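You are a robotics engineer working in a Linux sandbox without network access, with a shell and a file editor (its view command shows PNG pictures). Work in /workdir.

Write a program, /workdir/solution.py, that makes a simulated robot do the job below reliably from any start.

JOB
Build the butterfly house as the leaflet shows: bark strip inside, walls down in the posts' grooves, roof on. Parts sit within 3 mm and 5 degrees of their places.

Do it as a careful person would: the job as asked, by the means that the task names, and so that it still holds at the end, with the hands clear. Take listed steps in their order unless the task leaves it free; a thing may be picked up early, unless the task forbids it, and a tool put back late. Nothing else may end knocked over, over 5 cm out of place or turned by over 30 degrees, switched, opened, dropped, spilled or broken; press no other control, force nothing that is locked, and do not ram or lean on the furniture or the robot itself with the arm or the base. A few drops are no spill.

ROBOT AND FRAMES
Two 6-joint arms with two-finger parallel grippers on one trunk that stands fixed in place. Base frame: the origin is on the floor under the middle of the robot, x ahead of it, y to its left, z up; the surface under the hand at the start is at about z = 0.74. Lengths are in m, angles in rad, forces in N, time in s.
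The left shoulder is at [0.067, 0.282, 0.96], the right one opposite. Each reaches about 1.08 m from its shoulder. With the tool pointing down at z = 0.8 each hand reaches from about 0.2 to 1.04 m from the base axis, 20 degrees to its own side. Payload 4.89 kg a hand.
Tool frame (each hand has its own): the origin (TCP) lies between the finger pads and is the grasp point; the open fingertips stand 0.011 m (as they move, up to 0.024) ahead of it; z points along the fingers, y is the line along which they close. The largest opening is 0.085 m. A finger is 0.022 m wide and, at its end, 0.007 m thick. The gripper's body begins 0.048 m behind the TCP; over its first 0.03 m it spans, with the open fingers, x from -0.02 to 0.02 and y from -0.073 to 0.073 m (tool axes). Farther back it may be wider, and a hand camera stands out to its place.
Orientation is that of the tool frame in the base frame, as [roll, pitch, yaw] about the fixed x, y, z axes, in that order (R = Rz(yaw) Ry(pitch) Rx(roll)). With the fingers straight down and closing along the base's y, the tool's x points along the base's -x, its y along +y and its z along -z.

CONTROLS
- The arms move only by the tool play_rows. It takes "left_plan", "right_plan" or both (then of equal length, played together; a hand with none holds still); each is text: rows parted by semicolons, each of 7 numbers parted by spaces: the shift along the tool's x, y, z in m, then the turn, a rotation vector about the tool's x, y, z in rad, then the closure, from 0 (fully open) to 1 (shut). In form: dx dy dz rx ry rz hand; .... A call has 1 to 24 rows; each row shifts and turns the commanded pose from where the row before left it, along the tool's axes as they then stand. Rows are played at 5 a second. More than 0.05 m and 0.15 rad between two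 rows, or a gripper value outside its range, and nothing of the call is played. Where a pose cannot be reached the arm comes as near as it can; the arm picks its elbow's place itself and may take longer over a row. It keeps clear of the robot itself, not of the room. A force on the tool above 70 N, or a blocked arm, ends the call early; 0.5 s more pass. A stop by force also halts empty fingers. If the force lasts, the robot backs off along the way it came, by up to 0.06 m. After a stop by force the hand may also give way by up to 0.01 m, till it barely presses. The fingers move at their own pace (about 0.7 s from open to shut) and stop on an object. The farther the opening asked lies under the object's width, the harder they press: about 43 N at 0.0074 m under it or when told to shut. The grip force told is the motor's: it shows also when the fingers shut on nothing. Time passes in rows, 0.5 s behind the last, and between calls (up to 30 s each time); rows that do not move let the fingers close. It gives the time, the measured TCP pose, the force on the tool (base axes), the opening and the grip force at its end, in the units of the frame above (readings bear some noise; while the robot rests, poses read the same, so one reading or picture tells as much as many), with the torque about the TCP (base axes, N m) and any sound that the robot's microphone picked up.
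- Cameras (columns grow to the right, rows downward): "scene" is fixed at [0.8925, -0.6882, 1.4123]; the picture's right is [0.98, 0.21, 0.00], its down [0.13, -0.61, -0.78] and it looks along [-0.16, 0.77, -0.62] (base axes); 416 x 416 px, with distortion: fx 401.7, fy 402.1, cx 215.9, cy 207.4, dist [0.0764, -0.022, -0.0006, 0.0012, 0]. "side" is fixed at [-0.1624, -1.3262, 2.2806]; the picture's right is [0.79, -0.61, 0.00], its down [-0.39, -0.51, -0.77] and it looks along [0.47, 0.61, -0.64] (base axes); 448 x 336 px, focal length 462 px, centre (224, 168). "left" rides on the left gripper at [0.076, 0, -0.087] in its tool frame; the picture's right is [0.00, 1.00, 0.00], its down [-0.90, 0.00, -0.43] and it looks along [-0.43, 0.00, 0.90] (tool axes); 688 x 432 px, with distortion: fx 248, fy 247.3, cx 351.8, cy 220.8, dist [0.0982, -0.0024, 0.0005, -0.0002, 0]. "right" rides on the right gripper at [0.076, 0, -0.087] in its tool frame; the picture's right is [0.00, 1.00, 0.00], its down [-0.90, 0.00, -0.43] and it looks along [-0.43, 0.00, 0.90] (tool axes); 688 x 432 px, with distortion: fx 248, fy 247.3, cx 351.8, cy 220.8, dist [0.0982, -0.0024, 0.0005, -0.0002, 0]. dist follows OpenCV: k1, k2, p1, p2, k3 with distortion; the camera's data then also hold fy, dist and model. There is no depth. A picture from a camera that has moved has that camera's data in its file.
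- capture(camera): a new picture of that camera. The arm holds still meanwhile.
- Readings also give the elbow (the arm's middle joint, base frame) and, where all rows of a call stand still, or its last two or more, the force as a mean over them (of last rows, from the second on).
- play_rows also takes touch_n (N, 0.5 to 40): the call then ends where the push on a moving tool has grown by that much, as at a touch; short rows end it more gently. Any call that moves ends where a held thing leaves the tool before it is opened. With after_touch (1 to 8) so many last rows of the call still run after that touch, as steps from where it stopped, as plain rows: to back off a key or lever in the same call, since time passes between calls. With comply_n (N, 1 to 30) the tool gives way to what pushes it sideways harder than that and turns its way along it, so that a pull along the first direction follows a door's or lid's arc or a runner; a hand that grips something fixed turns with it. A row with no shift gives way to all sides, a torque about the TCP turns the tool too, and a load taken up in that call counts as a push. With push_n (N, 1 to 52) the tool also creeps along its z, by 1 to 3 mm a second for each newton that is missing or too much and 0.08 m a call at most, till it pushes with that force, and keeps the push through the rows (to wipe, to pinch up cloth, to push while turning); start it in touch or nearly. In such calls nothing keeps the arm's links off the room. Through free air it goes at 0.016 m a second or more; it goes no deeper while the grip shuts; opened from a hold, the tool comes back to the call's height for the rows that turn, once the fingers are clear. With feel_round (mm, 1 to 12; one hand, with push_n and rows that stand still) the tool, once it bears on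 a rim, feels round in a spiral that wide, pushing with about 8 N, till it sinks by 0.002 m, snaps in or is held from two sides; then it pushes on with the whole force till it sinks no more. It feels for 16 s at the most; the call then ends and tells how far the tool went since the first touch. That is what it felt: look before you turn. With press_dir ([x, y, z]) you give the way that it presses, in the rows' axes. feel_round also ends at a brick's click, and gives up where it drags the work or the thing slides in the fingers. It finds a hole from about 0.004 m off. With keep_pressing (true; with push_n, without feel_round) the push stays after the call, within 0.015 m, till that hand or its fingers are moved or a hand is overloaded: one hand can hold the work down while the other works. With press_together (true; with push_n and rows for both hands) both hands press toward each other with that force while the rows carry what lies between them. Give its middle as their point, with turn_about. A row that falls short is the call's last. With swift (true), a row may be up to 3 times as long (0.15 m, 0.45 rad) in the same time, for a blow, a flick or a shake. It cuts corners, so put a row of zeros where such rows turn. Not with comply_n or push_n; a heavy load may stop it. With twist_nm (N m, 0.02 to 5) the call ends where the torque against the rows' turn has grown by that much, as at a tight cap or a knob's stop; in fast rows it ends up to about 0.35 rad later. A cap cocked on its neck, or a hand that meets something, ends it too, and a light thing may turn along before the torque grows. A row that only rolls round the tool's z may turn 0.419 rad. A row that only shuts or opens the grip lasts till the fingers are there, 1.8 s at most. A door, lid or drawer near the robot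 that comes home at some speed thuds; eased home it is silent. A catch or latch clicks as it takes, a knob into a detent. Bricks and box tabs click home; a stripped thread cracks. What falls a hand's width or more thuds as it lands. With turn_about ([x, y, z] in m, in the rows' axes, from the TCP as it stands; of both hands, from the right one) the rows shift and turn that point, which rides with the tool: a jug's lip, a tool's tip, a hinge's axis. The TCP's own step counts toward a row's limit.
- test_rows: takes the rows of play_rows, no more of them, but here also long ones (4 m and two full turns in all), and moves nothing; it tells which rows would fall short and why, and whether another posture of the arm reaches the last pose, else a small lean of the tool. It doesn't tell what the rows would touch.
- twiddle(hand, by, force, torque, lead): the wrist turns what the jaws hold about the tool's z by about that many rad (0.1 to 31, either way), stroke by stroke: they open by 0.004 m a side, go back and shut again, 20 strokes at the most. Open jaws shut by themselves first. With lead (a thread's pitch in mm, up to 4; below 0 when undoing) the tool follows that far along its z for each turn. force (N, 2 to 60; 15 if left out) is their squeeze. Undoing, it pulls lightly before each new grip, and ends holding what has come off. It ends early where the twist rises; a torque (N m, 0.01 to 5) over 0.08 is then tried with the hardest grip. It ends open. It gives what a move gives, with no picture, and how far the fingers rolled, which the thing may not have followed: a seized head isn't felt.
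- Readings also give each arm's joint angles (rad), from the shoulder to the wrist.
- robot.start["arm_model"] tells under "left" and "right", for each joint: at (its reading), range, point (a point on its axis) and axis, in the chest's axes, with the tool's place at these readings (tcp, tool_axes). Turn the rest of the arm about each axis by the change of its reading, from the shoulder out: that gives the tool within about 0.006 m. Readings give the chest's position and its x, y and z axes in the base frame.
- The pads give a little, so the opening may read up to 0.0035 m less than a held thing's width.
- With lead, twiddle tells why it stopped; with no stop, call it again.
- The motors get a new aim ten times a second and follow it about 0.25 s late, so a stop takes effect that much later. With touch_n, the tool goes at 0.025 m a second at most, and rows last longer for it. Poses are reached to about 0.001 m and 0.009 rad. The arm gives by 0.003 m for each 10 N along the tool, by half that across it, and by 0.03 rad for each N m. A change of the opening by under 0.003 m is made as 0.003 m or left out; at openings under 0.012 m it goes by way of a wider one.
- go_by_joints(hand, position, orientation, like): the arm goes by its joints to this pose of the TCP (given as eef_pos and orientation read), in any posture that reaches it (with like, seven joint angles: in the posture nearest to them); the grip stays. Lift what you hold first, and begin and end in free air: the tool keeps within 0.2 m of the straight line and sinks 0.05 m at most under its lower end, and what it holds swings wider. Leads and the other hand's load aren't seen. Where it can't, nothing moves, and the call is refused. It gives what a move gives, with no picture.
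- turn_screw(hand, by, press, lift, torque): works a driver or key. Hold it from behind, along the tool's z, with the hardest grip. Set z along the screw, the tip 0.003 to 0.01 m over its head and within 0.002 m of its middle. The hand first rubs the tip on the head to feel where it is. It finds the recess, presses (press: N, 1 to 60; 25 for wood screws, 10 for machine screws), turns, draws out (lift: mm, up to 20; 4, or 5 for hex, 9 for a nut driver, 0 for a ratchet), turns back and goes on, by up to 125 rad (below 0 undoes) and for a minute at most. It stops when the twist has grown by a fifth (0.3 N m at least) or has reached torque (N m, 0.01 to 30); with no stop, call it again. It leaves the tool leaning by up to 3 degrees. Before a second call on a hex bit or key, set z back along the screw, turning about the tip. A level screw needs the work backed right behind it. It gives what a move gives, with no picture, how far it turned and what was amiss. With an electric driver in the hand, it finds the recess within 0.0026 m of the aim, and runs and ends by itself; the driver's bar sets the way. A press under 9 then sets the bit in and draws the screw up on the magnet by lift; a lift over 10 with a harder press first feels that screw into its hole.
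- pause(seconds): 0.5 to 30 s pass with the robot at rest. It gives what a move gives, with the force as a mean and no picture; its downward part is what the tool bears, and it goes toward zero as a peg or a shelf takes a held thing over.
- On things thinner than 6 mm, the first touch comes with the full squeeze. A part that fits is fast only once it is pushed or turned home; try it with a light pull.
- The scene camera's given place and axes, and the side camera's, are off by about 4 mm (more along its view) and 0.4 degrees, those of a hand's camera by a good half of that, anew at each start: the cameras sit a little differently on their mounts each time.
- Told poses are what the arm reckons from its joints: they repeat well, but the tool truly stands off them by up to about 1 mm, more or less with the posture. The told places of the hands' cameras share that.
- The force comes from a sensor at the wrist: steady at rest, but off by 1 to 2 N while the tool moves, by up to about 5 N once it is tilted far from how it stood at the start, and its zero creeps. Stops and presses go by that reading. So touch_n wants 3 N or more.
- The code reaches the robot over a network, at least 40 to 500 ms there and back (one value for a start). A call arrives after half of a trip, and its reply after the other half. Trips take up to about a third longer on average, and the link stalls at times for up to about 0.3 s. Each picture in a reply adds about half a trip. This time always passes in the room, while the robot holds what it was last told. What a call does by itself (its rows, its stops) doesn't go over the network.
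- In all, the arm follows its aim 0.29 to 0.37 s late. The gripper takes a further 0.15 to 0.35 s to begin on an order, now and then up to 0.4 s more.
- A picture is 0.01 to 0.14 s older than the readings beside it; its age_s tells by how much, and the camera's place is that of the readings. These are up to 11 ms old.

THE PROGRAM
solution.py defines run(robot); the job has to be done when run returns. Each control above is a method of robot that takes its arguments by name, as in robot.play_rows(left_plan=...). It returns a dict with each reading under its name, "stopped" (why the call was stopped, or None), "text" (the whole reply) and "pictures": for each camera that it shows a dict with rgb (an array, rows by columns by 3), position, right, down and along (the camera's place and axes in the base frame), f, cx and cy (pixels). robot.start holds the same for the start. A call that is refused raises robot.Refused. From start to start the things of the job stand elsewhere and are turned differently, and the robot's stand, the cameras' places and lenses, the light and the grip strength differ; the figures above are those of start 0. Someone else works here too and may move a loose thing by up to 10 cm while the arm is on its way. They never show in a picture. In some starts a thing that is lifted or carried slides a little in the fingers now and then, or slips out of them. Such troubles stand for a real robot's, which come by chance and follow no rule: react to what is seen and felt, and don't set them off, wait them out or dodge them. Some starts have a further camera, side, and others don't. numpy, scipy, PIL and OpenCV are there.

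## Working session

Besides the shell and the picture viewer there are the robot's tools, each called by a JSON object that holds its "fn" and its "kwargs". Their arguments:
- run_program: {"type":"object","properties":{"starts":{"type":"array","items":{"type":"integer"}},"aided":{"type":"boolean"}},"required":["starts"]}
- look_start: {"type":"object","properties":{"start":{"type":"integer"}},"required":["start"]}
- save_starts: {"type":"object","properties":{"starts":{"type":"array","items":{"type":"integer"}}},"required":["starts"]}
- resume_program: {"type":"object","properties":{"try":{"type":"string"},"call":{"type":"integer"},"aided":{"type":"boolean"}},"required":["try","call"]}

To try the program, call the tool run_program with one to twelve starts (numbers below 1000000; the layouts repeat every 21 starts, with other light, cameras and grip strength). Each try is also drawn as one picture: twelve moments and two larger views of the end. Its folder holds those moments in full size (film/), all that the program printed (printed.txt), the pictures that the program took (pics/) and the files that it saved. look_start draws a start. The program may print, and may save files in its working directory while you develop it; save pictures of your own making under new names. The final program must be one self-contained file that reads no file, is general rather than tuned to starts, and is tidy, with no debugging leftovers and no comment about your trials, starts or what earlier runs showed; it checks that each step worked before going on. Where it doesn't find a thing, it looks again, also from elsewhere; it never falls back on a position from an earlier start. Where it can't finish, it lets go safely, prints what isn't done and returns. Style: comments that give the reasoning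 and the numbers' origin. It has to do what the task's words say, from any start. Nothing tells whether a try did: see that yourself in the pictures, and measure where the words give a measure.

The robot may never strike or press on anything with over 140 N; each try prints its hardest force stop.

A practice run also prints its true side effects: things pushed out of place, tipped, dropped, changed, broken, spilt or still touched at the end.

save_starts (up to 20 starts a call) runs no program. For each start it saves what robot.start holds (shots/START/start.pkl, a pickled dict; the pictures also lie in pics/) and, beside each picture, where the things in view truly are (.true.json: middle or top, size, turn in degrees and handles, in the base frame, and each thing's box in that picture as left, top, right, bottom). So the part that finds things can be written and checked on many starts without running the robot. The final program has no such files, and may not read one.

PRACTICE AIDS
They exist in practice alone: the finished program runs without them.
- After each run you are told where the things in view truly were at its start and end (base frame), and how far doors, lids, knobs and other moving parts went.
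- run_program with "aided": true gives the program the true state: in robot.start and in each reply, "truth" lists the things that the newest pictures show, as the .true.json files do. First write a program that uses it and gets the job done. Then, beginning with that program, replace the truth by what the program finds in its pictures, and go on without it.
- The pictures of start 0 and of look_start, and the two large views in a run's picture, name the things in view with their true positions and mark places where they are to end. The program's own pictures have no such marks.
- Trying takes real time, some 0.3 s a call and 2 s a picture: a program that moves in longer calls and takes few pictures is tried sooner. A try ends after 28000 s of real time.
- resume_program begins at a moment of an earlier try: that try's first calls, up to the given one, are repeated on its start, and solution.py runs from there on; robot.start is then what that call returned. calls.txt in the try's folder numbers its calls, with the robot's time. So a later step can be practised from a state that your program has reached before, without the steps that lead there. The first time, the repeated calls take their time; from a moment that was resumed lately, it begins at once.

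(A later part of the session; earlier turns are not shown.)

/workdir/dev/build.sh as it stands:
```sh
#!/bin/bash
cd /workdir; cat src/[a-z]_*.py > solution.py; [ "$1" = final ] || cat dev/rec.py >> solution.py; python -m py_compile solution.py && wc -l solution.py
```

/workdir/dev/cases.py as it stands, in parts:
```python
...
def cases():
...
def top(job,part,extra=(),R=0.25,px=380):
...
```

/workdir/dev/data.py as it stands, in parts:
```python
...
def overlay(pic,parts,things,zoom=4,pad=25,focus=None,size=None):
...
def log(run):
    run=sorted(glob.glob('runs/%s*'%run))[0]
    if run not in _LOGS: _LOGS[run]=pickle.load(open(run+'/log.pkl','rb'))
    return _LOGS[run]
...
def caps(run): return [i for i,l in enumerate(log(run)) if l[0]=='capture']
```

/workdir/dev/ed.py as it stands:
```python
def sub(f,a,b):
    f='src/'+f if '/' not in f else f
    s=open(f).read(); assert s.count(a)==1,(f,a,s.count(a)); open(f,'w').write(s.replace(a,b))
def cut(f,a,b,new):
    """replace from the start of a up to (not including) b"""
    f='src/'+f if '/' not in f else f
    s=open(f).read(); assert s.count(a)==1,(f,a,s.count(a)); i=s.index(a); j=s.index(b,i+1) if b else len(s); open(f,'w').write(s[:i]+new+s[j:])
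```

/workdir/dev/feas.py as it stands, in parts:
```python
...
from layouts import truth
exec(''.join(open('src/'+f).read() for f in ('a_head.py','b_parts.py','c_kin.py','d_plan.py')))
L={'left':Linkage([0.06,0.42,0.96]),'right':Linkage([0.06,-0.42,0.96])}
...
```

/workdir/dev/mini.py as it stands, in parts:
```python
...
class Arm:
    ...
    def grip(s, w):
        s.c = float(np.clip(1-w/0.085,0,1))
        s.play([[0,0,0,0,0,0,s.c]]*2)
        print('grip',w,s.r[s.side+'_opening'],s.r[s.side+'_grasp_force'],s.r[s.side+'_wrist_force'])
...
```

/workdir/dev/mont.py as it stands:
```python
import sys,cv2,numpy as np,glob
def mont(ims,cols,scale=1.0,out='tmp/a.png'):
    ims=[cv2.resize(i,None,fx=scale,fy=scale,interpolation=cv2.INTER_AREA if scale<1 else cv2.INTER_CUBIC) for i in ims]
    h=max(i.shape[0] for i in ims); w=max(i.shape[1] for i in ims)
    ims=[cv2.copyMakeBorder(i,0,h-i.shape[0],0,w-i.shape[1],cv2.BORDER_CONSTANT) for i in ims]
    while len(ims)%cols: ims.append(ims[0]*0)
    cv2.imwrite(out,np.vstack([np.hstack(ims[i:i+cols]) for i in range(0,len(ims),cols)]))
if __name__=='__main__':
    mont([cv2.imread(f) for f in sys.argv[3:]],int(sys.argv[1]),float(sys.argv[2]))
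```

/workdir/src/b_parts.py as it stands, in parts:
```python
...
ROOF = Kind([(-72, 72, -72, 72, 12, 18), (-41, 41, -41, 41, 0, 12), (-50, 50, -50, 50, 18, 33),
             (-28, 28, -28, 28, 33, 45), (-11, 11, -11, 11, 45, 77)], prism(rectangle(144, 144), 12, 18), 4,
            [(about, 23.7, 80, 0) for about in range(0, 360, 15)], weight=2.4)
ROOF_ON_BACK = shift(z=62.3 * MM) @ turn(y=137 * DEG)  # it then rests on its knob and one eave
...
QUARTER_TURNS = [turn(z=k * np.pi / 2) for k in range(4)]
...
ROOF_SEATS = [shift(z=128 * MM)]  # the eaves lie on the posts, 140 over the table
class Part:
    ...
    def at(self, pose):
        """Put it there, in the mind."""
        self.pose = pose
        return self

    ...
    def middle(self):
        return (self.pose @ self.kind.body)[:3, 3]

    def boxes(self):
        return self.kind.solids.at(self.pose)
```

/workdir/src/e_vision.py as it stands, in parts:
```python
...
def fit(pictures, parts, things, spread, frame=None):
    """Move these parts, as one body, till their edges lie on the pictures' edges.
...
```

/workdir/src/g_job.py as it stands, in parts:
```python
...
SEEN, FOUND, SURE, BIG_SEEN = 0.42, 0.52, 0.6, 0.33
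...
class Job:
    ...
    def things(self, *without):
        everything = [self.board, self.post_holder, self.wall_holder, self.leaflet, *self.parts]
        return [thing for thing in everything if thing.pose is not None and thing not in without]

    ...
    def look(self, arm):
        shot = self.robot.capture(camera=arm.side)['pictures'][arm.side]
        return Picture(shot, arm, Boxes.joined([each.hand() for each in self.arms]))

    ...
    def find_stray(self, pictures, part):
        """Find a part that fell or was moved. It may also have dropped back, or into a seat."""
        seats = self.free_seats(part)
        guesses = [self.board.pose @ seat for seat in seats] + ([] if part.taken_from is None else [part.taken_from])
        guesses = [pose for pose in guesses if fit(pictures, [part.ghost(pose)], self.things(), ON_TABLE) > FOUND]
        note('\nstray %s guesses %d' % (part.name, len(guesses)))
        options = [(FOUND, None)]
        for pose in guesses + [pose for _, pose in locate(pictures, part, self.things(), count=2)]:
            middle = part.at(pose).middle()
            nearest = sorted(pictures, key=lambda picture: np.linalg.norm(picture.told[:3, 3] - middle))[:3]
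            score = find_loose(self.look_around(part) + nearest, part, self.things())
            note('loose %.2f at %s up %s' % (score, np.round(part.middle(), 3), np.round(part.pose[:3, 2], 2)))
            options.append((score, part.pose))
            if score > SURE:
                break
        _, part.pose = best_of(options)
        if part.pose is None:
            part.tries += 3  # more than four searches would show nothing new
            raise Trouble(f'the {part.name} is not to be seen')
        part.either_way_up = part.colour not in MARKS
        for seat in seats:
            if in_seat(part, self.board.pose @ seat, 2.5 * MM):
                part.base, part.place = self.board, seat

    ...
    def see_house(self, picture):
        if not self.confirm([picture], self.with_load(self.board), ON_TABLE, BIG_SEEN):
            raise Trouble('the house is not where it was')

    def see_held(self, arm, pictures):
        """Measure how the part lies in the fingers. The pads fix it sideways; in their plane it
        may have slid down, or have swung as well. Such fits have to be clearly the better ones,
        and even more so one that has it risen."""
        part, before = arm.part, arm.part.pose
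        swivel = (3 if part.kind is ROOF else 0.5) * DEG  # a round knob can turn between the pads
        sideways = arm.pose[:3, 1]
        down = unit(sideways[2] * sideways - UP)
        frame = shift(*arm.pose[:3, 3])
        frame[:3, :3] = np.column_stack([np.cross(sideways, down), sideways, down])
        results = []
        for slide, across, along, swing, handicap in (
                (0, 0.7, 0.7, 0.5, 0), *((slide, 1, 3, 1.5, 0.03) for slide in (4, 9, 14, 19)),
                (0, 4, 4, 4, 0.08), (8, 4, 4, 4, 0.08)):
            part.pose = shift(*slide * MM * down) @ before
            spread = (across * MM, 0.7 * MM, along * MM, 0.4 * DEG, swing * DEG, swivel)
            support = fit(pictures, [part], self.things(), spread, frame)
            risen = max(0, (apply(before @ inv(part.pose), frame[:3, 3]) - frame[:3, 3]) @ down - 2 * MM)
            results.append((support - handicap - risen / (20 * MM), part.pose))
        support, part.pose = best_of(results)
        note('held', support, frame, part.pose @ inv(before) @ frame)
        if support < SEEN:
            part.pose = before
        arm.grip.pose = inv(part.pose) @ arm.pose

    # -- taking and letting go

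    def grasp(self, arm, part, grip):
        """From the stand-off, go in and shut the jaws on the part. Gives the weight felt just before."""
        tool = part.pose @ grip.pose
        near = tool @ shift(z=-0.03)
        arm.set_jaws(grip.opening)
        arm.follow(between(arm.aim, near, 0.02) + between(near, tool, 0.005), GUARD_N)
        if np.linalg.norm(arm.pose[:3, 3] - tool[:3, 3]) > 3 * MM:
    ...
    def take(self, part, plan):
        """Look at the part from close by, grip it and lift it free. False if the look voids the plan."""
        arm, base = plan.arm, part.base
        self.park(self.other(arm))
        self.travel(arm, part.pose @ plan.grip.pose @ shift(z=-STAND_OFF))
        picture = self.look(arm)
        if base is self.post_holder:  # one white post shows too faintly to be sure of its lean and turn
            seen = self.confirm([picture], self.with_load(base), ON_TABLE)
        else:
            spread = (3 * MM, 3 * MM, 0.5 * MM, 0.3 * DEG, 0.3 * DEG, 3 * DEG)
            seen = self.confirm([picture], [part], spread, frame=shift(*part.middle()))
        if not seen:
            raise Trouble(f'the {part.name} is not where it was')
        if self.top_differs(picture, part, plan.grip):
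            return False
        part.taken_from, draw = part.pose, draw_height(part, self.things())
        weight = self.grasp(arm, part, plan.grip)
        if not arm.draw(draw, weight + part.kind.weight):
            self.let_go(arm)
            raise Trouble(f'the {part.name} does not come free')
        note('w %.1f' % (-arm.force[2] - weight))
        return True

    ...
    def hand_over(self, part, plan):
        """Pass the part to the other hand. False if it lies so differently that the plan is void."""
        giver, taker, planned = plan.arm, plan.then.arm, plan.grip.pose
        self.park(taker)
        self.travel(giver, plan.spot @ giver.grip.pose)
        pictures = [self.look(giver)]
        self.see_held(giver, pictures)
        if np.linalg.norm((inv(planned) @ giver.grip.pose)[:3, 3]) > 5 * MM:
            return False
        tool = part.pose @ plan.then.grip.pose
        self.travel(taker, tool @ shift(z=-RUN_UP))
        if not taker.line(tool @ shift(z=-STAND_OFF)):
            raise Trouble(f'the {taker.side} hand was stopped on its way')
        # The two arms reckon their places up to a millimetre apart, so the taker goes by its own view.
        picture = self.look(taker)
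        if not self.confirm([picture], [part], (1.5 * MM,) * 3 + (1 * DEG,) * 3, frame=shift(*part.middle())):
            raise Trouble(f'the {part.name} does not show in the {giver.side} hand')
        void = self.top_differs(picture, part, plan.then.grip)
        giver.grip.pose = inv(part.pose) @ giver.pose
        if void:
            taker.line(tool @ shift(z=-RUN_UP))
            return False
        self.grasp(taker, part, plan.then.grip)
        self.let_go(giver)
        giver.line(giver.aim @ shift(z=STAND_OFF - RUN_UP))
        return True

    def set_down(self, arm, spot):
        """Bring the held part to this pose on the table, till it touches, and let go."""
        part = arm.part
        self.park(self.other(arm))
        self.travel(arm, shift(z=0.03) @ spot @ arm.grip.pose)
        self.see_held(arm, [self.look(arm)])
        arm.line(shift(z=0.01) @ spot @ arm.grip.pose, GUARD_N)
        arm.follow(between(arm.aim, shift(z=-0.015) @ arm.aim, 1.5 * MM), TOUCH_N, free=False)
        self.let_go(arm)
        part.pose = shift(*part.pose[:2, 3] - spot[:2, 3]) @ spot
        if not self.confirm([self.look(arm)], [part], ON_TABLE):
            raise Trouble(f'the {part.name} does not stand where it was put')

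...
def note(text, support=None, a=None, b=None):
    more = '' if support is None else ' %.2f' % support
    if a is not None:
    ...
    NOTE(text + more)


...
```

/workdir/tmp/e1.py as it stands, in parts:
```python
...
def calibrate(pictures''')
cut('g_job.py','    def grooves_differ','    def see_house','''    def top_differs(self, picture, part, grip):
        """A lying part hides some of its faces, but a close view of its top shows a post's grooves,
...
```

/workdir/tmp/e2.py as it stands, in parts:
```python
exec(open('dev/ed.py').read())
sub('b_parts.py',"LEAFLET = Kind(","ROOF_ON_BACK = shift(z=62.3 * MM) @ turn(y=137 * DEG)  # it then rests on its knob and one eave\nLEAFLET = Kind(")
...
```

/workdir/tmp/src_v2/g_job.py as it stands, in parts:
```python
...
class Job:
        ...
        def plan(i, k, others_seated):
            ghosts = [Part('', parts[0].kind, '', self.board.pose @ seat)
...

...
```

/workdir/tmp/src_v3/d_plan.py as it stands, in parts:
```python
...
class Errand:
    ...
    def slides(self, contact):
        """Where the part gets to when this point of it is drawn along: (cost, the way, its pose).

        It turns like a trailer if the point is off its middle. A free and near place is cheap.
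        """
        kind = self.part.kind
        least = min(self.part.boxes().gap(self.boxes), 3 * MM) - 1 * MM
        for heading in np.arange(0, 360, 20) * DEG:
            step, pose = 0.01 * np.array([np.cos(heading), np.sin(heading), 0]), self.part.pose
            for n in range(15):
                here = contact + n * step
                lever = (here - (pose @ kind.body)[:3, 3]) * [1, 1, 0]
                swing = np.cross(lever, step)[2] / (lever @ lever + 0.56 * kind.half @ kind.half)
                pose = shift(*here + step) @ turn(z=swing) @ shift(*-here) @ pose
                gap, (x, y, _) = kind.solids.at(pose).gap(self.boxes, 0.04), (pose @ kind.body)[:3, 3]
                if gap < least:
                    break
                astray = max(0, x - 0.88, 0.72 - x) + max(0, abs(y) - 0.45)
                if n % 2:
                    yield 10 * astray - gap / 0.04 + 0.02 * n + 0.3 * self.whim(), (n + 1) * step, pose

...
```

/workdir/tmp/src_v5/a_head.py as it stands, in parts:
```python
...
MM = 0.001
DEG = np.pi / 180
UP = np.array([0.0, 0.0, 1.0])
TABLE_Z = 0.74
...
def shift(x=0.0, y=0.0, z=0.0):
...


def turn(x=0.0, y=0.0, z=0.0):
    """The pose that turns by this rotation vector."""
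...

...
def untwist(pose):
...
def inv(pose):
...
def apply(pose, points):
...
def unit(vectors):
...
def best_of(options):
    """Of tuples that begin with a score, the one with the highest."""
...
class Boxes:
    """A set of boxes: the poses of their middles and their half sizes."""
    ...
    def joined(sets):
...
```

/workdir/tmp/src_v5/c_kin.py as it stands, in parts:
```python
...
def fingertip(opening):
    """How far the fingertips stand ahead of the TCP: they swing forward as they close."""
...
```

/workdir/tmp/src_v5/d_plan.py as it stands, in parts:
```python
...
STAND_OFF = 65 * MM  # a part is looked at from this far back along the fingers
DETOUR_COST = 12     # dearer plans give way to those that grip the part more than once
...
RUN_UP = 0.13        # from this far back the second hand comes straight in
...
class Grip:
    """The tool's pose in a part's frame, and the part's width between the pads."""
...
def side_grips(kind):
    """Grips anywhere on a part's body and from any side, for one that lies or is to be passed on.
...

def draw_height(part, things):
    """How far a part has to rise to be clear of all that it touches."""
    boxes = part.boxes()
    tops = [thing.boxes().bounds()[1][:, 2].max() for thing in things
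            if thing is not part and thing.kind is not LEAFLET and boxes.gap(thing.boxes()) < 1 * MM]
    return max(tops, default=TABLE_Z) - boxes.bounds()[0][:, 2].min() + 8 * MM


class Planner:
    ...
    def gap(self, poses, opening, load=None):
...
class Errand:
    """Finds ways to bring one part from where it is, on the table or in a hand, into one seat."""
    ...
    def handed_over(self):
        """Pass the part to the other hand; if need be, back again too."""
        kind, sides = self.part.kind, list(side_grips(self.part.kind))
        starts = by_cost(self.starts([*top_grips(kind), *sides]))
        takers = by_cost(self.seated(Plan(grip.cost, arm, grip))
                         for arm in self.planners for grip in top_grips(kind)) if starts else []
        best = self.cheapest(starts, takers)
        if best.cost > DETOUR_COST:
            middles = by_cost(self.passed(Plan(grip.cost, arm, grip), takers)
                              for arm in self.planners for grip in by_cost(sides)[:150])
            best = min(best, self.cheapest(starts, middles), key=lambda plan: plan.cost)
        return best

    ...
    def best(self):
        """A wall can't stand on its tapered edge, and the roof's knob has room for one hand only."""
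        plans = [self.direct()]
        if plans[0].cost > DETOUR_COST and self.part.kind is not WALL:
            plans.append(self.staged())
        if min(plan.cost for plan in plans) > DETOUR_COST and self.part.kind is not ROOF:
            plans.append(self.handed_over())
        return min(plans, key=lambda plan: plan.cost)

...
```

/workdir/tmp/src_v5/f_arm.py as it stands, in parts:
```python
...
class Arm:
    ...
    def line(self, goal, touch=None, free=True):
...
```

View /workdir/tmp/a.png

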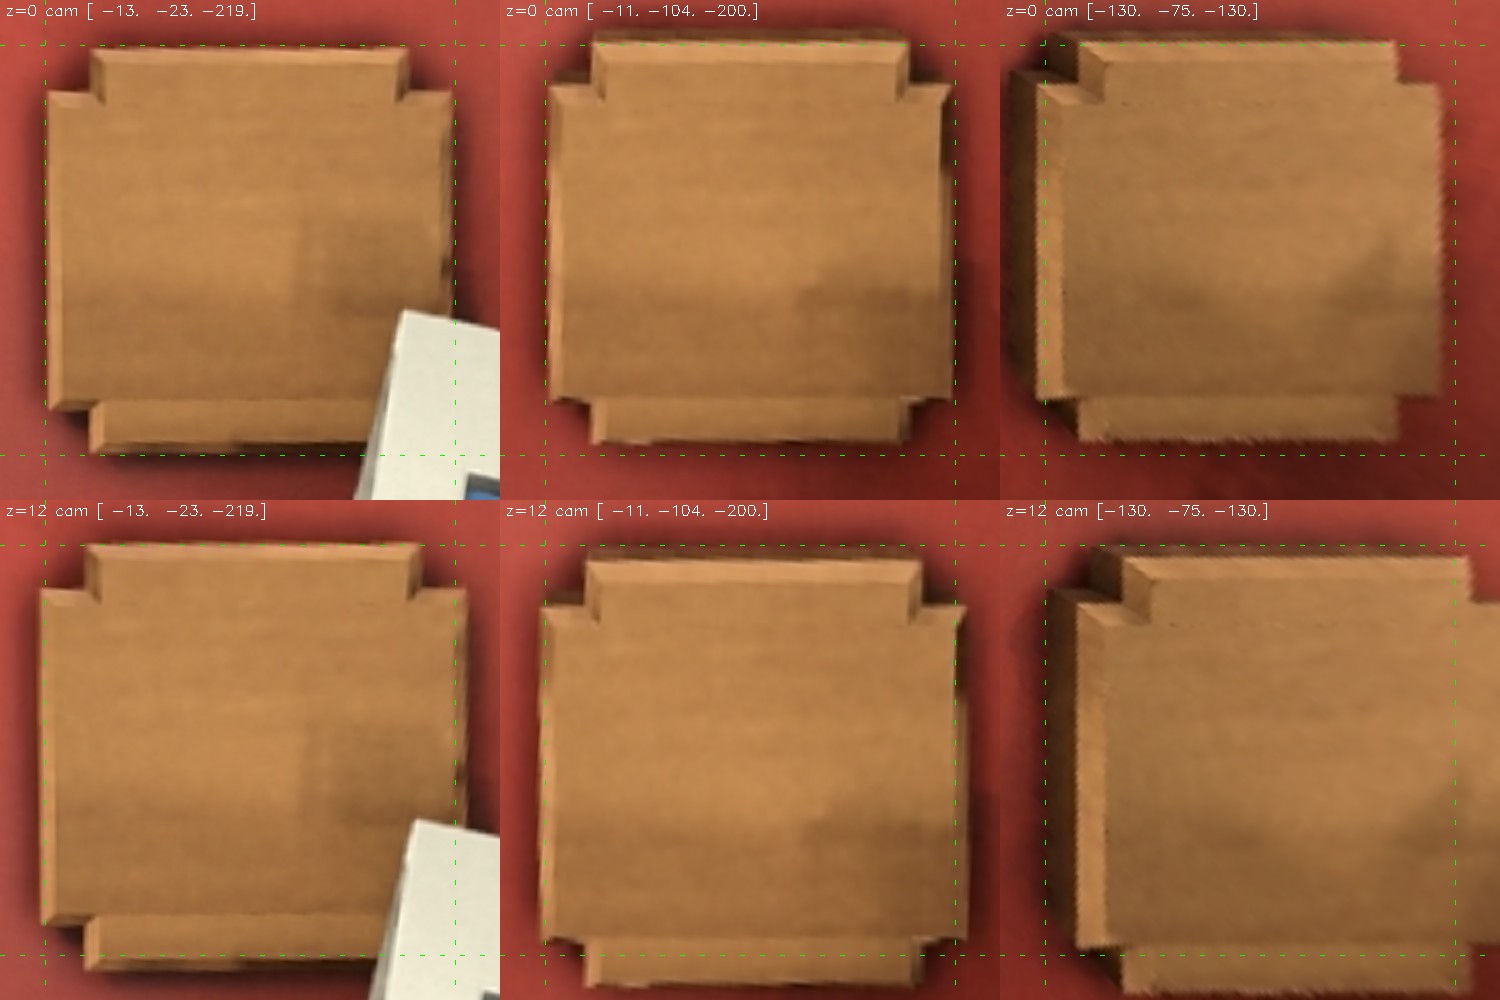

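```bash
cd /workdir; cat > tmp/e3.py <<'E'
exec(open('dev/ed.py').read())
sub('d_plan.py',"def draw_height(",'''def plug_grips():
    """Grips for a roof on its back. Its plug, 82 mm wide and 12 high, just fits between the jaws."""
    for spin, slant in itertools.product(QUARTER_TURNS, np.array([-32, -24, -16, -8, 8, 16, 24, 32]) * DEG):
        depth = (10.5 - 11 * abs(np.sin(slant))) * MM  # of the tips' middles; their corners go deeper
        pose = spin @ shift(z=depth) @ turn(y=slant) @ shift(z=-fingertip(82 * MM))
        yield Grip(pose, 82 * MM, 1 + 4 * abs(slant), on_top=False)


def draw_height(''')
sub('d_plan.py',"kind, sides = self.part.kind, list(side_grips(self.part.kind))","kind = self.part.kind\n        sides = list(plug_grips() if kind is ROOF else side_grips(kind))")
sub('d_plan.py',"""        \"\"\"A wall can't stand on its tapered edge, and the roof's knob has room for one hand only.\"\"\"
""","""        \"\"\"The simplest kind of plan that will do. A wall can't be staged: it won't stand on its foot.\"\"\"
""")
sub('d_plan.py',"if min(plan.cost for plan in plans) > DETOUR_COST and self.part.kind is not ROOF:","if min(plan.cost for plan in plans) > DETOUR_COST:")
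sub('g_job.py',"options = [(FOUND, None)]","options = [(SEEN if part is self.roof else FOUND, None)]  # on its back the roof shows less red")
E
python tmp/e3.py; cat > tmp/u18.py <<'E'
exec(open('dev/cases.py').read())
import time
r='031_start29'
job,_=at(r,696,True)
part=job.roof; part.pose=part.pose@ROOF.upside_down
print(job.board.pose[:3,3],untwist(job.board.pose)[5]/DEG)
def show():
    t=time.time(); p=Errand(job.arms,part,ROOF_SEATS[0],job.board,job.things()).best(); s='%.1fs'%(time.time()-t)
    while p and p.arm: s+=' | %s %.1f w%.0f %s'%(p.arm.side,p.cost,p.grip.width/MM,np.round(p.grip.pose[:3,2],2)); p=p.then
    return s
print(show())
cv2.imwrite('tmp/a.png',top(job,part))
rnd=np.random.default_rng(0); n=0
while n<16:
    part.pose=shift(rnd.uniform(0.66,0.95),rnd.uniform(-0.1,0.4),TABLE_Z)@turn(z=rnd.uniform(0,6.3))@ROOF_ON_BACK
    g=part.boxes().gap(Boxes.joined([t.boxes() for t in job.things(part)]))
    if g<0: continue
    n+=1; print(np.round(part.middle(),2),np.round(part.pose[:3,2],2),'%.3f'%g,show())
E
python tmp/u18.py
```

```text
[ 0.76 -0.03  0.74] -101.18891677956567
2.6s | left 6.9 w82 [ 0.53 -0.    0.85] | right 0.1 w24 [ 0.42  0.   -0.91]
[0.67 0.3  0.79] [ 0.59 -0.35 -0.73] 0.030 2.6s | left 5.8 w82 [-0.28  0.    0.96] | right 0.7 w24 [-0.56  0.32 -0.77]
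[0.83 0.26 0.79] [-0.65 -0.19 -0.73] 0.020 2.5s | left 6.3 w82 [0.41 0.   0.91] | right 0.2 w24 [ 0.5   0.   -0.87]
[ 0.91 -0.09  0.79] [-0.08 -0.68 -0.73] 0.005 2.4s | left 6.1 w82 [0.   0.14 0.99] | right 1.4 w24 [ 0.66  0.38 -0.64]
[0.7  0.33 0.79] [-0.66 -0.18 -0.73] 0.030 2.5s | left 5.8 w82 [0.   0.28 0.96] | right 0.7 w24 [ 0.32  0.56 -0.77]
[0.69 0.23 0.79] [-0.4  -0.55 -0.73] 0.030 2.5s | left 5.8 w82 [-0.28  0.    0.96] | right 0.7 w24 [-0.56  0.32 -0.77]
[0.87 0.1  0.79] [ 0.45  0.51 -0.73] 0.014 2.4s | left 6.3 w82 [ 0.53 -0.    0.85] | right 0.1 w24 [ 0.42  0.   -0.91]
[0.81 0.34 0.79] [ 0.63 -0.26 -0.73] 0.023 2.5s | left 5.8 w82 [-0.28  0.    0.96] | right 0.7 w24 [-0.56  0.32 -0.77]
[0.76 0.19 0.79] [-0.3   0.61 -0.73] 0.030 2.6s | left 5.8 w82 [0.28 0.   0.96] | right 0.7 w24 [ 0.64  0.   -0.77]
[0.69 0.31 0.79] [ 0.17 -0.66 -0.73] 0.030 2.6s | left 5.8 w82 [-0.28  0.    0.96] | right 0.7 w24 [-0.56  0.32 -0.77]
[0.74 0.34 0.79] [ 0.64  0.25 -0.73] 0.030 2.5s | left 5.8 w82 [-0.28  0.    0.96] | right 0.7 w24 [-0.56  0.32 -0.77]
[0.71 0.38 0.79] [-0.45  0.51 -0.73] 0.030 2.5s | left 5.8 w82 [0.28 0.   0.96] | right 0.7 w24 [ 0.64  0.   -0.77]
[0.7  0.21 0.79] [ 0.62 -0.29 -0.73] 0.030 2.4s | left 5.8 w82 [-0.28  0.    0.96] | right 0.7 w24 [-0.56  0.32 -0.77]
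[0.78 0.38 0.79] [-0.68 -0.01 -0.73] 0.030 2.2s | left 5.8 w82 [ 0.28 -0.    0.96] | right 0.7 w24 [ 0.64  0.   -0.77]
[0.79 0.21 0.79] [ 0.68 -0.01 -0.73] 0.030 2.6s | left 5.8 w82 [-0.28  0.    0.96] | right 0.7 w24 [-0.56  0.32 -0.77]
[0.81 0.15 0.79] [ 0.16 -0.66 -0.73] 0.030 2.6s | left 5.8 w82 [-0.28  0.    0.96] | right 0.7 w24 [-0.56  0.32 -0.77]
[0.78 0.26 0.79] [-0.16 -0.66 -0.73] 0.030 2.5s | left 5.8 w82 [-0.28  0.    0.96] | right 0.7 w24 [-0.56  0.32 -0.77]
```

```bash
cd /workdir; cat tmp/one.py; sed -n 455,465p runs/031_start29/calls.txt | cut -c1-150; sed -n 292,300p runs/031_start30/calls.txt | cut -c1-150; echo "" > tmp/none.py; python dev/resume.py 031_start29 461 tmp/none.py
```

```text
class _Done(Exception): pass
_p0,_b0=Job.put,Job.build
def _p1(self,part,plan):
    _p0(self,part,plan); raise _Done
def _b1(self):
    try: _b0(self)
    except _Done: pass
Job.put,Job.build=_p1,_b1
455 1269.5 s play_rows
456 1271.3 s play_rows
457 1272.9 s play_rows
458 1278.3 s play_rows
459 1280.2 s play_rows
460 1282.3 s play_rows
461 1284.8 s play_rows
462 1288.7 s play_rows
463 1289.1 s capture
464 1293.5 s play_rows
465 1293.9 s capture
292 791.4 s play_rows
293 792.9 s play_rows
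294 796.0 s play_rows
295 797.6 s play_rows
296 799.1 s play_rows
297 801.2 s play_rows
298 806.3 s play_rows
299 809.8 s play_rows
300 809.9 s capture
2021 solution.py
```

{"fn": "resume_program", "kwargs": {"try": "031_start29", "call": 461, "aided": true}}

```text
start 29: the program ran to its end; ended at 1584 s after 111 calls; force stops 0; side effects: none; picture: runs/033_start29/film.png
truly, at the start (base frame, m): cedar floor board middle [0.769, -0.032, 0.75], turned 77.0 degrees; grooved post middle [0.915, 0.354, 0.822], turned 106.0 degrees; grooved post middle [0.93, 0.301, 0.822], turned -164.0 degrees; grooved post middle [0.945, 0.248, 0.822], turned 106.0 degrees; grooved post middle [0.96, 0.195, 0.822], turned 16.0 degrees; bark strip middle [0.839, 0.141, 0.792], turned -143.0 degrees; yellow wall panel middle [0.692, -0.246, 0.807], turned -85.0 degrees; green wall panel middle [0.703, -0.365, 0.807], turned -85.0 degrees; green wall panel middle [0.802, -0.236, 0.807], turned -85.0 degrees; blue wall panel middle [0.812, -0.356, 0.807], turned -85.0 degrees; red roof middle [0.738, 0.299, 0.778], turned -107.0 degrees; wall holder middle [0.752, -0.301, 0.755], turned -85.0 degrees
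truly, at the end (base frame, m): cedar floor board middle [0.758, -0.031, 0.75], turned 81.0 degrees; grooved post middle [0.721, 0.022, 0.813], turned -99.0 degrees; grooved post middle [0.706, -0.068, 0.813], turned -9.0 degrees; grooved post middle [0.81, 0.006, 0.813], turned 170.0 degrees; grooved post middle [0.795, -0.083, 0.813], turned 81.0 degrees; bark strip middle [0.758, -0.031, 0.797], turned -100.0 degrees; yellow wall panel middle [0.803, -0.039, 0.82], turned 80.0 degrees; green wall panel middle [0.751, -0.076, 0.819], turned 170.0 degrees; green wall panel middle [0.765, 0.014, 0.82], turned 170.0 degrees; blue wall panel middle [0.713, -0.024, 0.819], turned -99.0 degrees; red roof middle [0.757, -0.032, 0.907], turned 170.0 degrees
Setback: the house is not where it was.
The butterfly house is built.
calls 112 pictures 34 cpu 24
```

```bash
cd /workdir; cat runs/033_start29/notes.txt | cut -c1-600; python dev/resume.py 031_start30 297 tmp/one.py
```

```text
survey@0; floor b 0.61 [3.9 -3.5 0.1 0.0 0.0 2.5]; wall ho 0.83 [-0.2 0.0 -0.3 0.0 0.0 0.0]; post ho 0.78 [-0.0 -0.1 0.1 0.0 0.0 0.0]; 
stray roof guesses 0@23; 0.75/0.32 0.83/-0.04; loose 0.37 at [ 1.075 -0.273  0.795] up [-0.64  0.03  0.76]; 1.17/0.20 1.17/0.15; loose 0.59 at [0.699 0.109 0.792] up [-0.05  0.68 -0.73]; 
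roof left cost 6.9 w 82 z [-0.   -0.53  0.85] passed@46; 
roof right cost 0.1 w 24 z [-0.21 -0.37 -0.91] [0. 0.]@46; roof 0.82 [0.2 -0.2 -0.0 0.1 -0.0 0.0]; w 2.9; held 0.87 [0.1 0.6 0.7 0.0 0.2 -0.1]; roof 0.86 [0.5 -0.1 -0.8 0.1 0.3 0.3]; held 0.23 [-3.1 -1.7 20.9 0.8 -5.0 -0.1]; floor b 0.26 [4.0 -1.6 0.0 0.0 0.0 1.2]; 
TROUBLE the house is not where it was@71; 
survey@71; floor b 0.68 [-1.0 -3.7 -0.4 0.0 0.0 1.9]; 
roof right cost 0.5 w 24 z [-0.21 -0.37 -0.91] [0. 0.]@93; held 0.26 [-2.6 -1.3 10.2 0.6 -5.5 0.5]; floor b 0.69 [0.7 1.1 -0.2 0.0 0.0 -0.5]; home 1 8.2 F [1.3 0.6 1.9]; again; held 0.68 [2.1 1.6 1.1 -0.9 -6.5 3.4]; floor b 0.66 [0.0 -0.4 -0.0 0.0 0.0 -0.2]; home 1 -0.4 F [1.3 0.8 1.4]; floor b 0.58 [-0.9 0.7 0.1 0.0 0.0 0.4]; roof 0.77 [-1.3 1.4 -0.5 0.1 -0.1 0.2]; 
2021 solution.py
```

View /workdir/runs/033_start29/film.png

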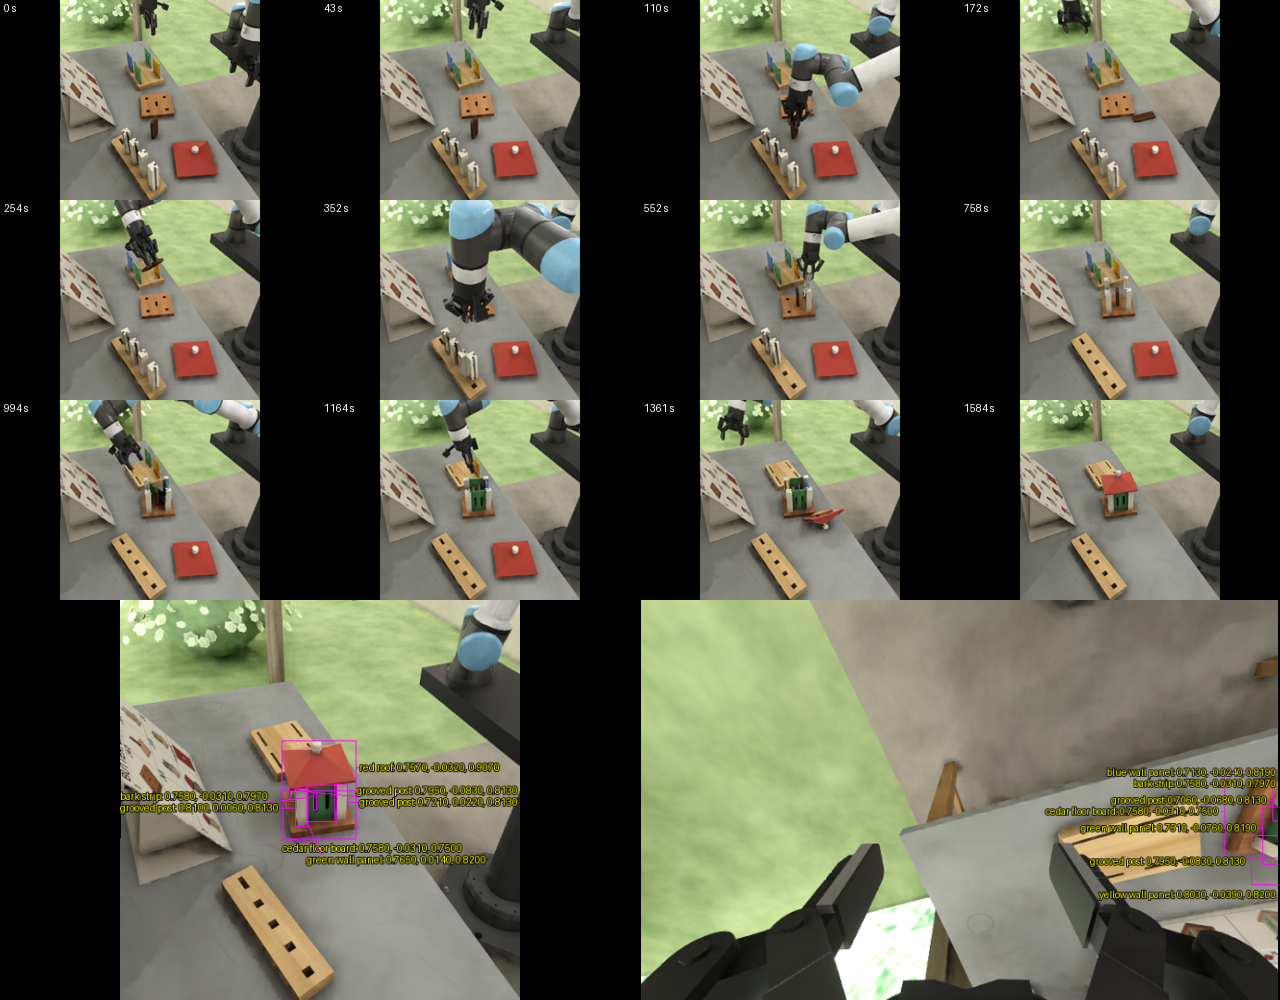

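```bash
cd /workdir; cat > tmp/u19.py <<'E'
exec(open('dev/data.py').read())
r='033_start29'; ims=[]; L=log(r)
for c in caps(r):
    if c<46: continue
    job,p=at(r,c,True)
    T=[t for t in p.rawtruth if 'roof' in t['name']]
    arm=p.arm
    print(c,arm.side,arm.part and arm.part.name,[(t['centre'],t['yaw'],t.get('tilt')) for t in T],job.roof.pose is not None and (np.round(apply(job.roof.pose,np.array([0,0,0.0385])),3),round(np.degrees(np.arccos(job.roof.pose[2,2])),1),round(untwist(job.roof.pose)[5]/DEG,1)))
    if job.roof.pose is not None and np.linalg.norm(job.roof.middle()-arm.pose[:3,3])<0.16:
        ims.append(overlay(p,[job.roof],job.things(),zoom=1,pad=700))
mont(ims,2,1,'tmp/a.png')
for i in range(50,72): 
    rr=L[i][2]; print(i,L[i][0],[k for k in L[i][1]],rr.get('left_opening'),rr.get('right_opening'),rr.get('right_wrist_force'),rr.get('right_wrist_torque'))
E
python tmp/u19.py
```

```text
46 left None [([0.699, 0.125, 0.775], -176.0, 137)] (array([0.7 , 0.12, 0.78]), np.float64(136.8), np.float64(42.2))
48 left None [([0.699, 0.125, 0.775], -176.0, 137)] (array([0.7 , 0.12, 0.78]), np.float64(136.7), np.float64(42.2))
57 left roof [([0.782, -0.003, 1.017], 166.0, 87)] (array([ 0.78, -0.  ,  1.02]), np.float64(87.5), np.float64(11.7))
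60 right None [([0.782, -0.002, 1.017], 166.0, 87)] (array([ 0.78, -0.  ,  1.02]), np.float64(87.5), np.float64(12.2))
71 right roof [([0.769, -0.039, 0.938], 167.0, 22)] (array([ 0.76, -0.03,  0.94]), np.float64(0.2), np.float64(78.5))
74 left None [([0.75, -0.448, 1.039], -171.0, 7)] (array([ 0.74, -0.45,  1.04]), np.float64(15.2), np.float64(102.1))
76 left None [([0.75, -0.448, 1.039], -171.0, 7)] (array([ 0.74, -0.45,  1.04]), np.float64(15.2), np.float64(102.1))
79 left None [([0.75, -0.448, 1.039], -171.0, 7)] (array([ 0.74, -0.45,  1.04]), np.float64(15.2), np.float64(102.1))
81 left None [([0.75, -0.448, 1.039], -171.0, 7)] (array([ 0.74, -0.45,  1.04]), np.float64(15.2), np.float64(102.1))
83 left None [([0.75, -0.448, 1.039], -171.0, 7)] (array([ 0.74, -0.45,  1.04]), np.float64(15.2), np.float64(102.1))
86 left None [([0.75, -0.448, 1.039], -171.0, 7)] (array([ 0.74, -0.45,  1.04]), np.float64(15.2), np.float64(102.1))
88 left None [([0.75, -0.448, 1.039], -171.0, 7)] (array([ 0.74, -0.45,  1.04]), np.float64(15.2), np.float64(102.1))
91 left None [([0.75, -0.448, 1.039], -171.0, 7)] (array([ 0.74, -0.45,  1.04]), np.float64(15.2), np.float64(102.1))
93 left None [([0.75, -0.448, 1.039], -171.0, 7)] (array([ 0.74, -0.45,  1.04]), np.float64(15.2), np.float64(102.1))
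97 right roof [([0.764, -0.036, 0.935], 168.0, 20)] (array([ 0.76, -0.03,  0.93]), np.float64(0.3), np.float64(80.7))
103 right roof [([0.761, -0.033, 0.934], 167.0, 6)] (array([ 0.76, -0.03,  0.93]), np.float64(6.6), np.float64(76.6))
110 right None [([0.757, -0.032, 0.907], 170.0, 0)] (array([ 0.76, -0.03,  0.91]), np.float64(0.0), np.float64(80.2))
50 play_rows ['left_plan', 'touch_n'] 0.0846 0.085 [0.7, 0.6, 0.0] [-0.16, 0.15, 0.01]
51 play_rows ['left_plan'] 0.0846 0.085 [0.5, 0.7, 0.3] [-0.17, 0.12, 0.01]
52 play_rows ['left_plan'] 0.0815 0.085 [0.7, 0.8, 0.5] [-0.19, 0.14, 0.02]
53 play_rows ['left_plan', 'touch_n'] 0.0815 0.085 [0.8, 0.7, 0.2] [-0.17, 0.17, 0.01]
54 play_rows ['left_plan'] 0.0815 0.085 [0.8, 1.0, 0.3] [-0.21, 0.15, 0.01]
55 play_rows ['left_plan'] 0.0815 0.085 [0.7, 1.1, 0.4] [-0.23, 0.14, 0.02]
56 play_rows ['left_plan'] 0.0815 0.085 [0.7, 0.1, -0.2] [-0.07, 0.14, 0.01]
57 capture ['camera'] None None None None
58 play_rows ['right_plan'] 0.0815 0.085 [1.3, -0.4, 0.6] [-0.1, 0.17, 0.24]
59 play_rows ['right_plan'] 0.0815 0.085 [1.2, -0.2, 1.0] [-0.15, 0.16, 0.21]
60 capture ['camera'] None None None None
61 play_rows ['right_plan'] 0.0815 0.0331 [1.2, -0.3, 0.9] [-0.14, 0.19, 0.22]
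62 play_rows ['right_plan', 'touch_n'] 0.0815 0.0331 [1.4, -0.6, 1.1] [-0.13, 0.19, 0.25]
63 play_rows ['right_plan'] 0.0815 0.0331 [1.3, -0.7, 0.8] [-0.1, 0.19, 0.26]
64 play_rows ['right_plan'] 0.0815 0.0238 [2.3, -0.9, 1.1] [-0.14, 0.22, 0.22]
65 play_rows ['left_plan'] 0.085 0.0238 [2.6, -0.4, 1.3] [-0.23, 0.26, 0.32]
66 play_rows ['left_plan'] 0.085 0.0238 [1.5, -0.7, 1.5] [-0.27, 0.22, 0.27]
67 play_rows ['left_plan'] 0.085 0.0238 [1.8, -0.7, 1.2] [-0.23, 0.23, 0.31]
68 play_rows ['left_plan'] 0.085 0.0238 [1.6, -0.4, 0.9] [-0.21, 0.21, 0.27]
69 play_rows ['left_plan'] 0.085 0.0238 [1.6, -0.4, 1.1] [-0.23, 0.2, 0.28]
70 play_rows ['right_plan'] 0.085 0.0238 [3.4, -1.5, 3.7] [-0.01, 0.08, -0.07]
71 capture ['camera'] None None None None
```

View /workdir/tmp/a.png

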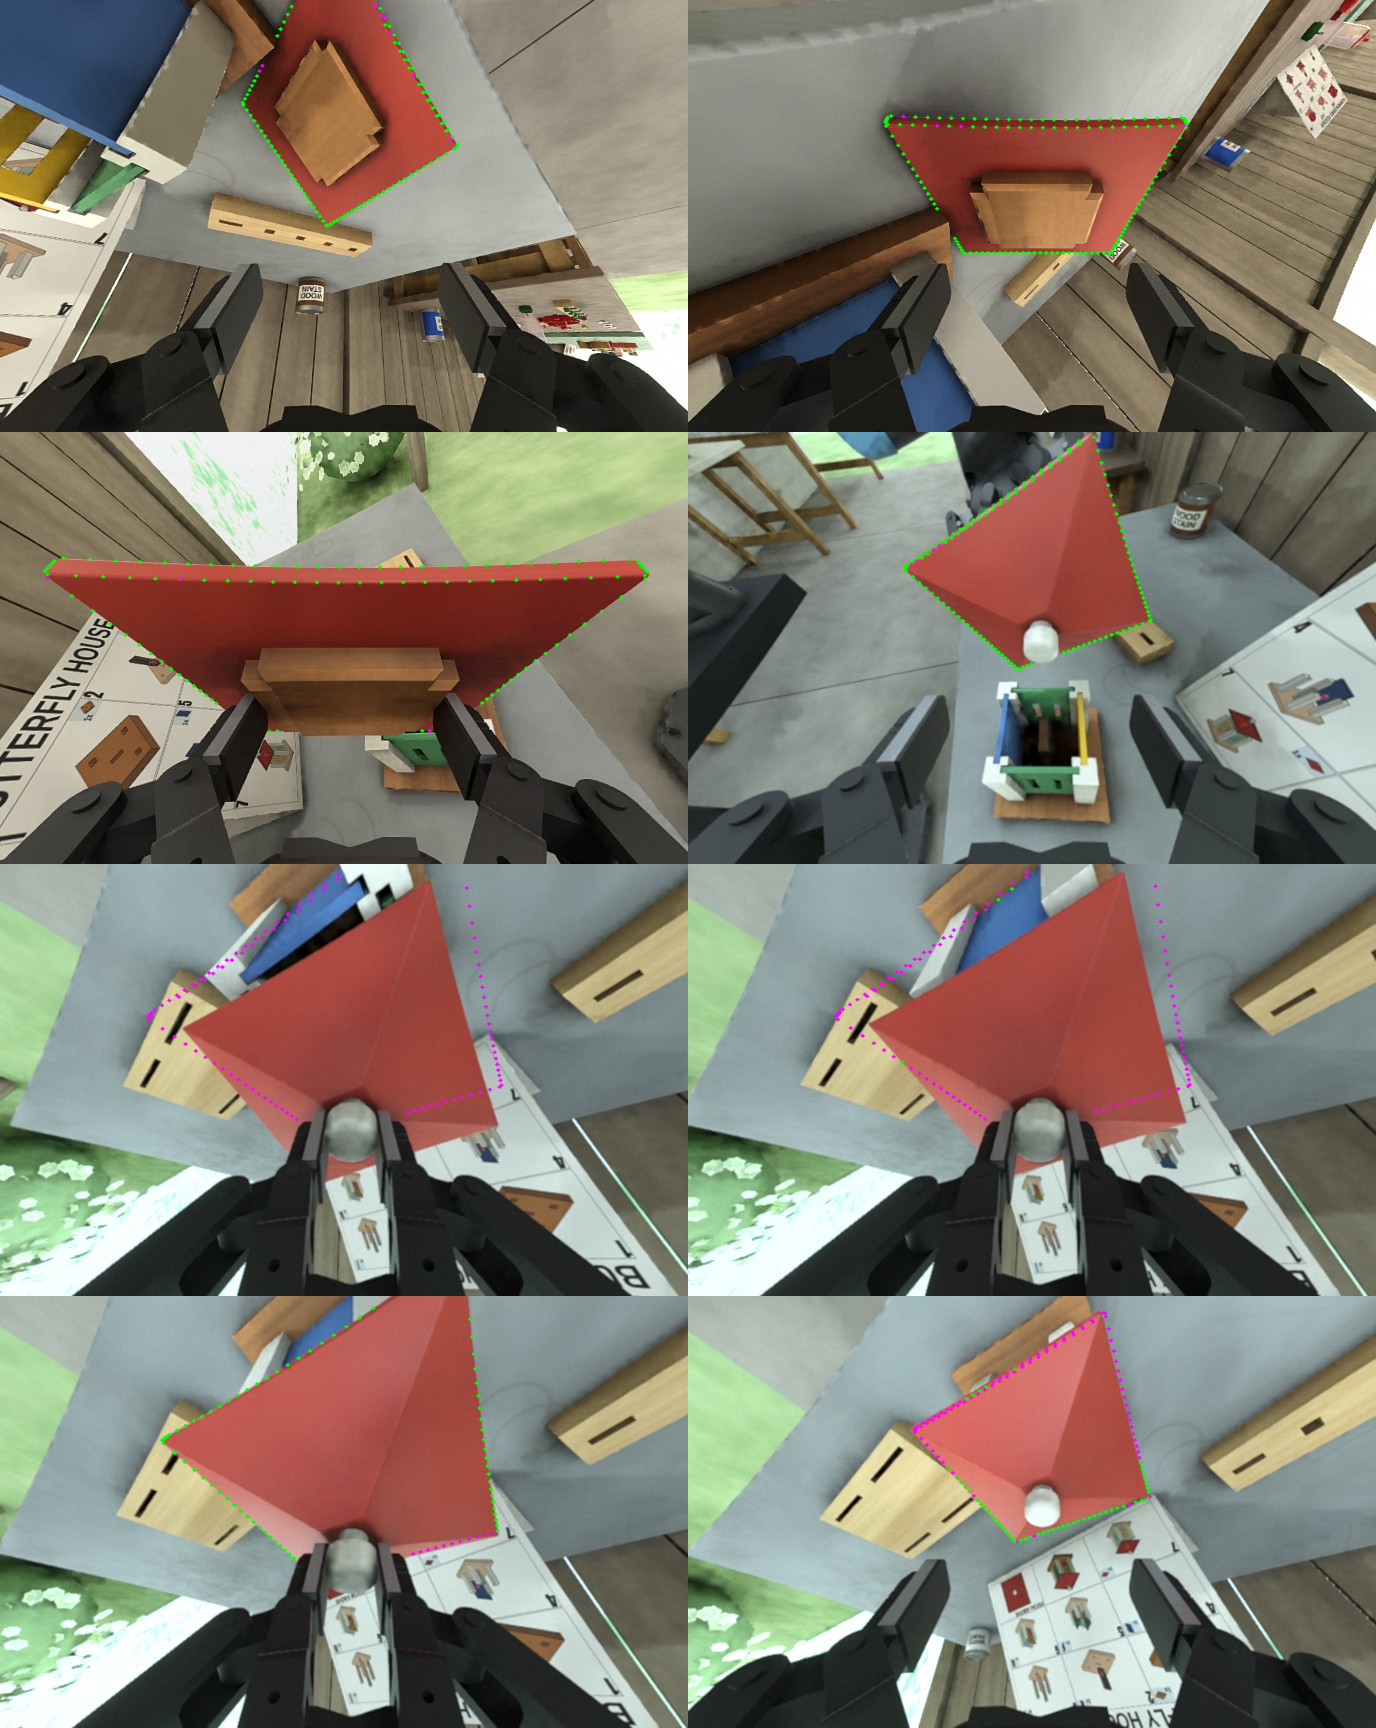

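```bash
cd /workdir; cat > tmp/e4.py <<'E'
exec(open('dev/ed.py').read())
cut('g_job.py','    def see_held','    # -- taking and letting go','''    def see_held(self, arm):
        """Measure how the part lies in the fingers. The pads fix it sideways; in their plane it
        may have slid down, or have swung as well. Such fits have to be clearly the better ones,
        and even more so one that has it risen. Gives the picture."""
        picture, part, before = self.look(arm), arm.part, arm.part.pose
        sideways = arm.pose[:3, 1]
        down = unit(sideways[2] * sideways - UP)
        frame = shift(*arm.pose[:3, 3])
        frame[:3, :3] = np.column_stack([np.cross(sideways, down), sideways, down])
        # Each guess: slid (mm) and swung (degrees), the spreads across, down and in swing, a handicap.
        guesses = [(0, 0, 0.7, 0.7, 0.5, 0), (0, 0, 4, 4, 4, 0.08), (8, 0, 4, 4, 4, 0.08)]
        guesses += [(slid, 0, 1, 3, 1.5, 0.03) for slid in (4, 9, 14, 19)]
        swivel = 0.5
        if part.kind is ROOF:  # its round knob turns easily between the pads
            guesses += [(0, swung, 4, 4, 4, 0.08) for swung in range(-42, 43, 7) if swung]
            swivel = 3
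        results = []
        for slid, swung, across, along, swing, handicap in guesses:
            part.pose = frame @ shift(z=slid * MM) @ turn(y=swung * DEG) @ inv(frame) @ before
            spread = (across * MM, 0.7 * MM, along * MM, 0.4 * DEG, swing * DEG, swivel * DEG)
            support = fit([picture], [part], self.things(), spread, frame)
            sunk = (inv(frame) @ part.pose @ inv(before) @ frame)[2, 3]
            results.append((support - handicap + min(0, sunk + 2 * MM) / (20 * MM), part.pose))
        support, part.pose = best_of(results)
        note('held', support, frame, part.pose @ inv(before) @ frame)
        if support < SEEN:
            part.pose = before
        arm.grip.pose = inv(part.pose) @ arm.pose
        return picture

''')
sub('g_job.py','''        pictures = [self.look(giver)]
        self.see_held(giver, pictures)
''','''        self.see_held(giver)
''')
sub('g_job.py',"        self.see_held(arm, [self.look(arm)])\n","        self.see_held(arm)\n")
sub('g_job.py','''            picture = self.look(arm)
            self.see_held(arm, [picture])
            self.see_house(picture)
''','''            self.see_house(self.see_held(arm))
''')
sub('g_job.py','''        giver.line(giver.aim @ shift(z=STAND_OFF - RUN_UP))
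        return True
''','''        giver.line(giver.aim @ shift(z=STAND_OFF - RUN_UP))
        if part.kind is ROOF:  # held out sideways by its knob, it sags by some 20 degrees
            self.see_held(taker)
        return part.kind is not ROOF
''')
E
python tmp/e4.py; grep -rn "see_held" dev tmp/*.sh | head; cat > tmp/u20.py <<'E'
exec(open('dev/data.py').read())
for r,cs in (('033_start29',(71,97,103)),):
  for c in cs:
    job,p=at(r,c); job.look=lambda arm:p
    job.see_held(p.arm); print(round(np.degrees(np.arccos(job.roof.pose[2,2])),1),[t.get('tilt') for t in p.rawtruth if 'roof' in t['name']])
E
python tmp/u20.py
```

```text
held 0.45 [6.1 1.1 -3.1 -0.1 -20.9 3.0]; 21.0 [22]
held 0.69 [6.7 2.2 2.4 -0.8 -20.7 3.6]; 20.4 [20]
held 0.68 [2.1 1.6 1.1 -0.9 -6.5 3.4]; 6.6 [6]
```

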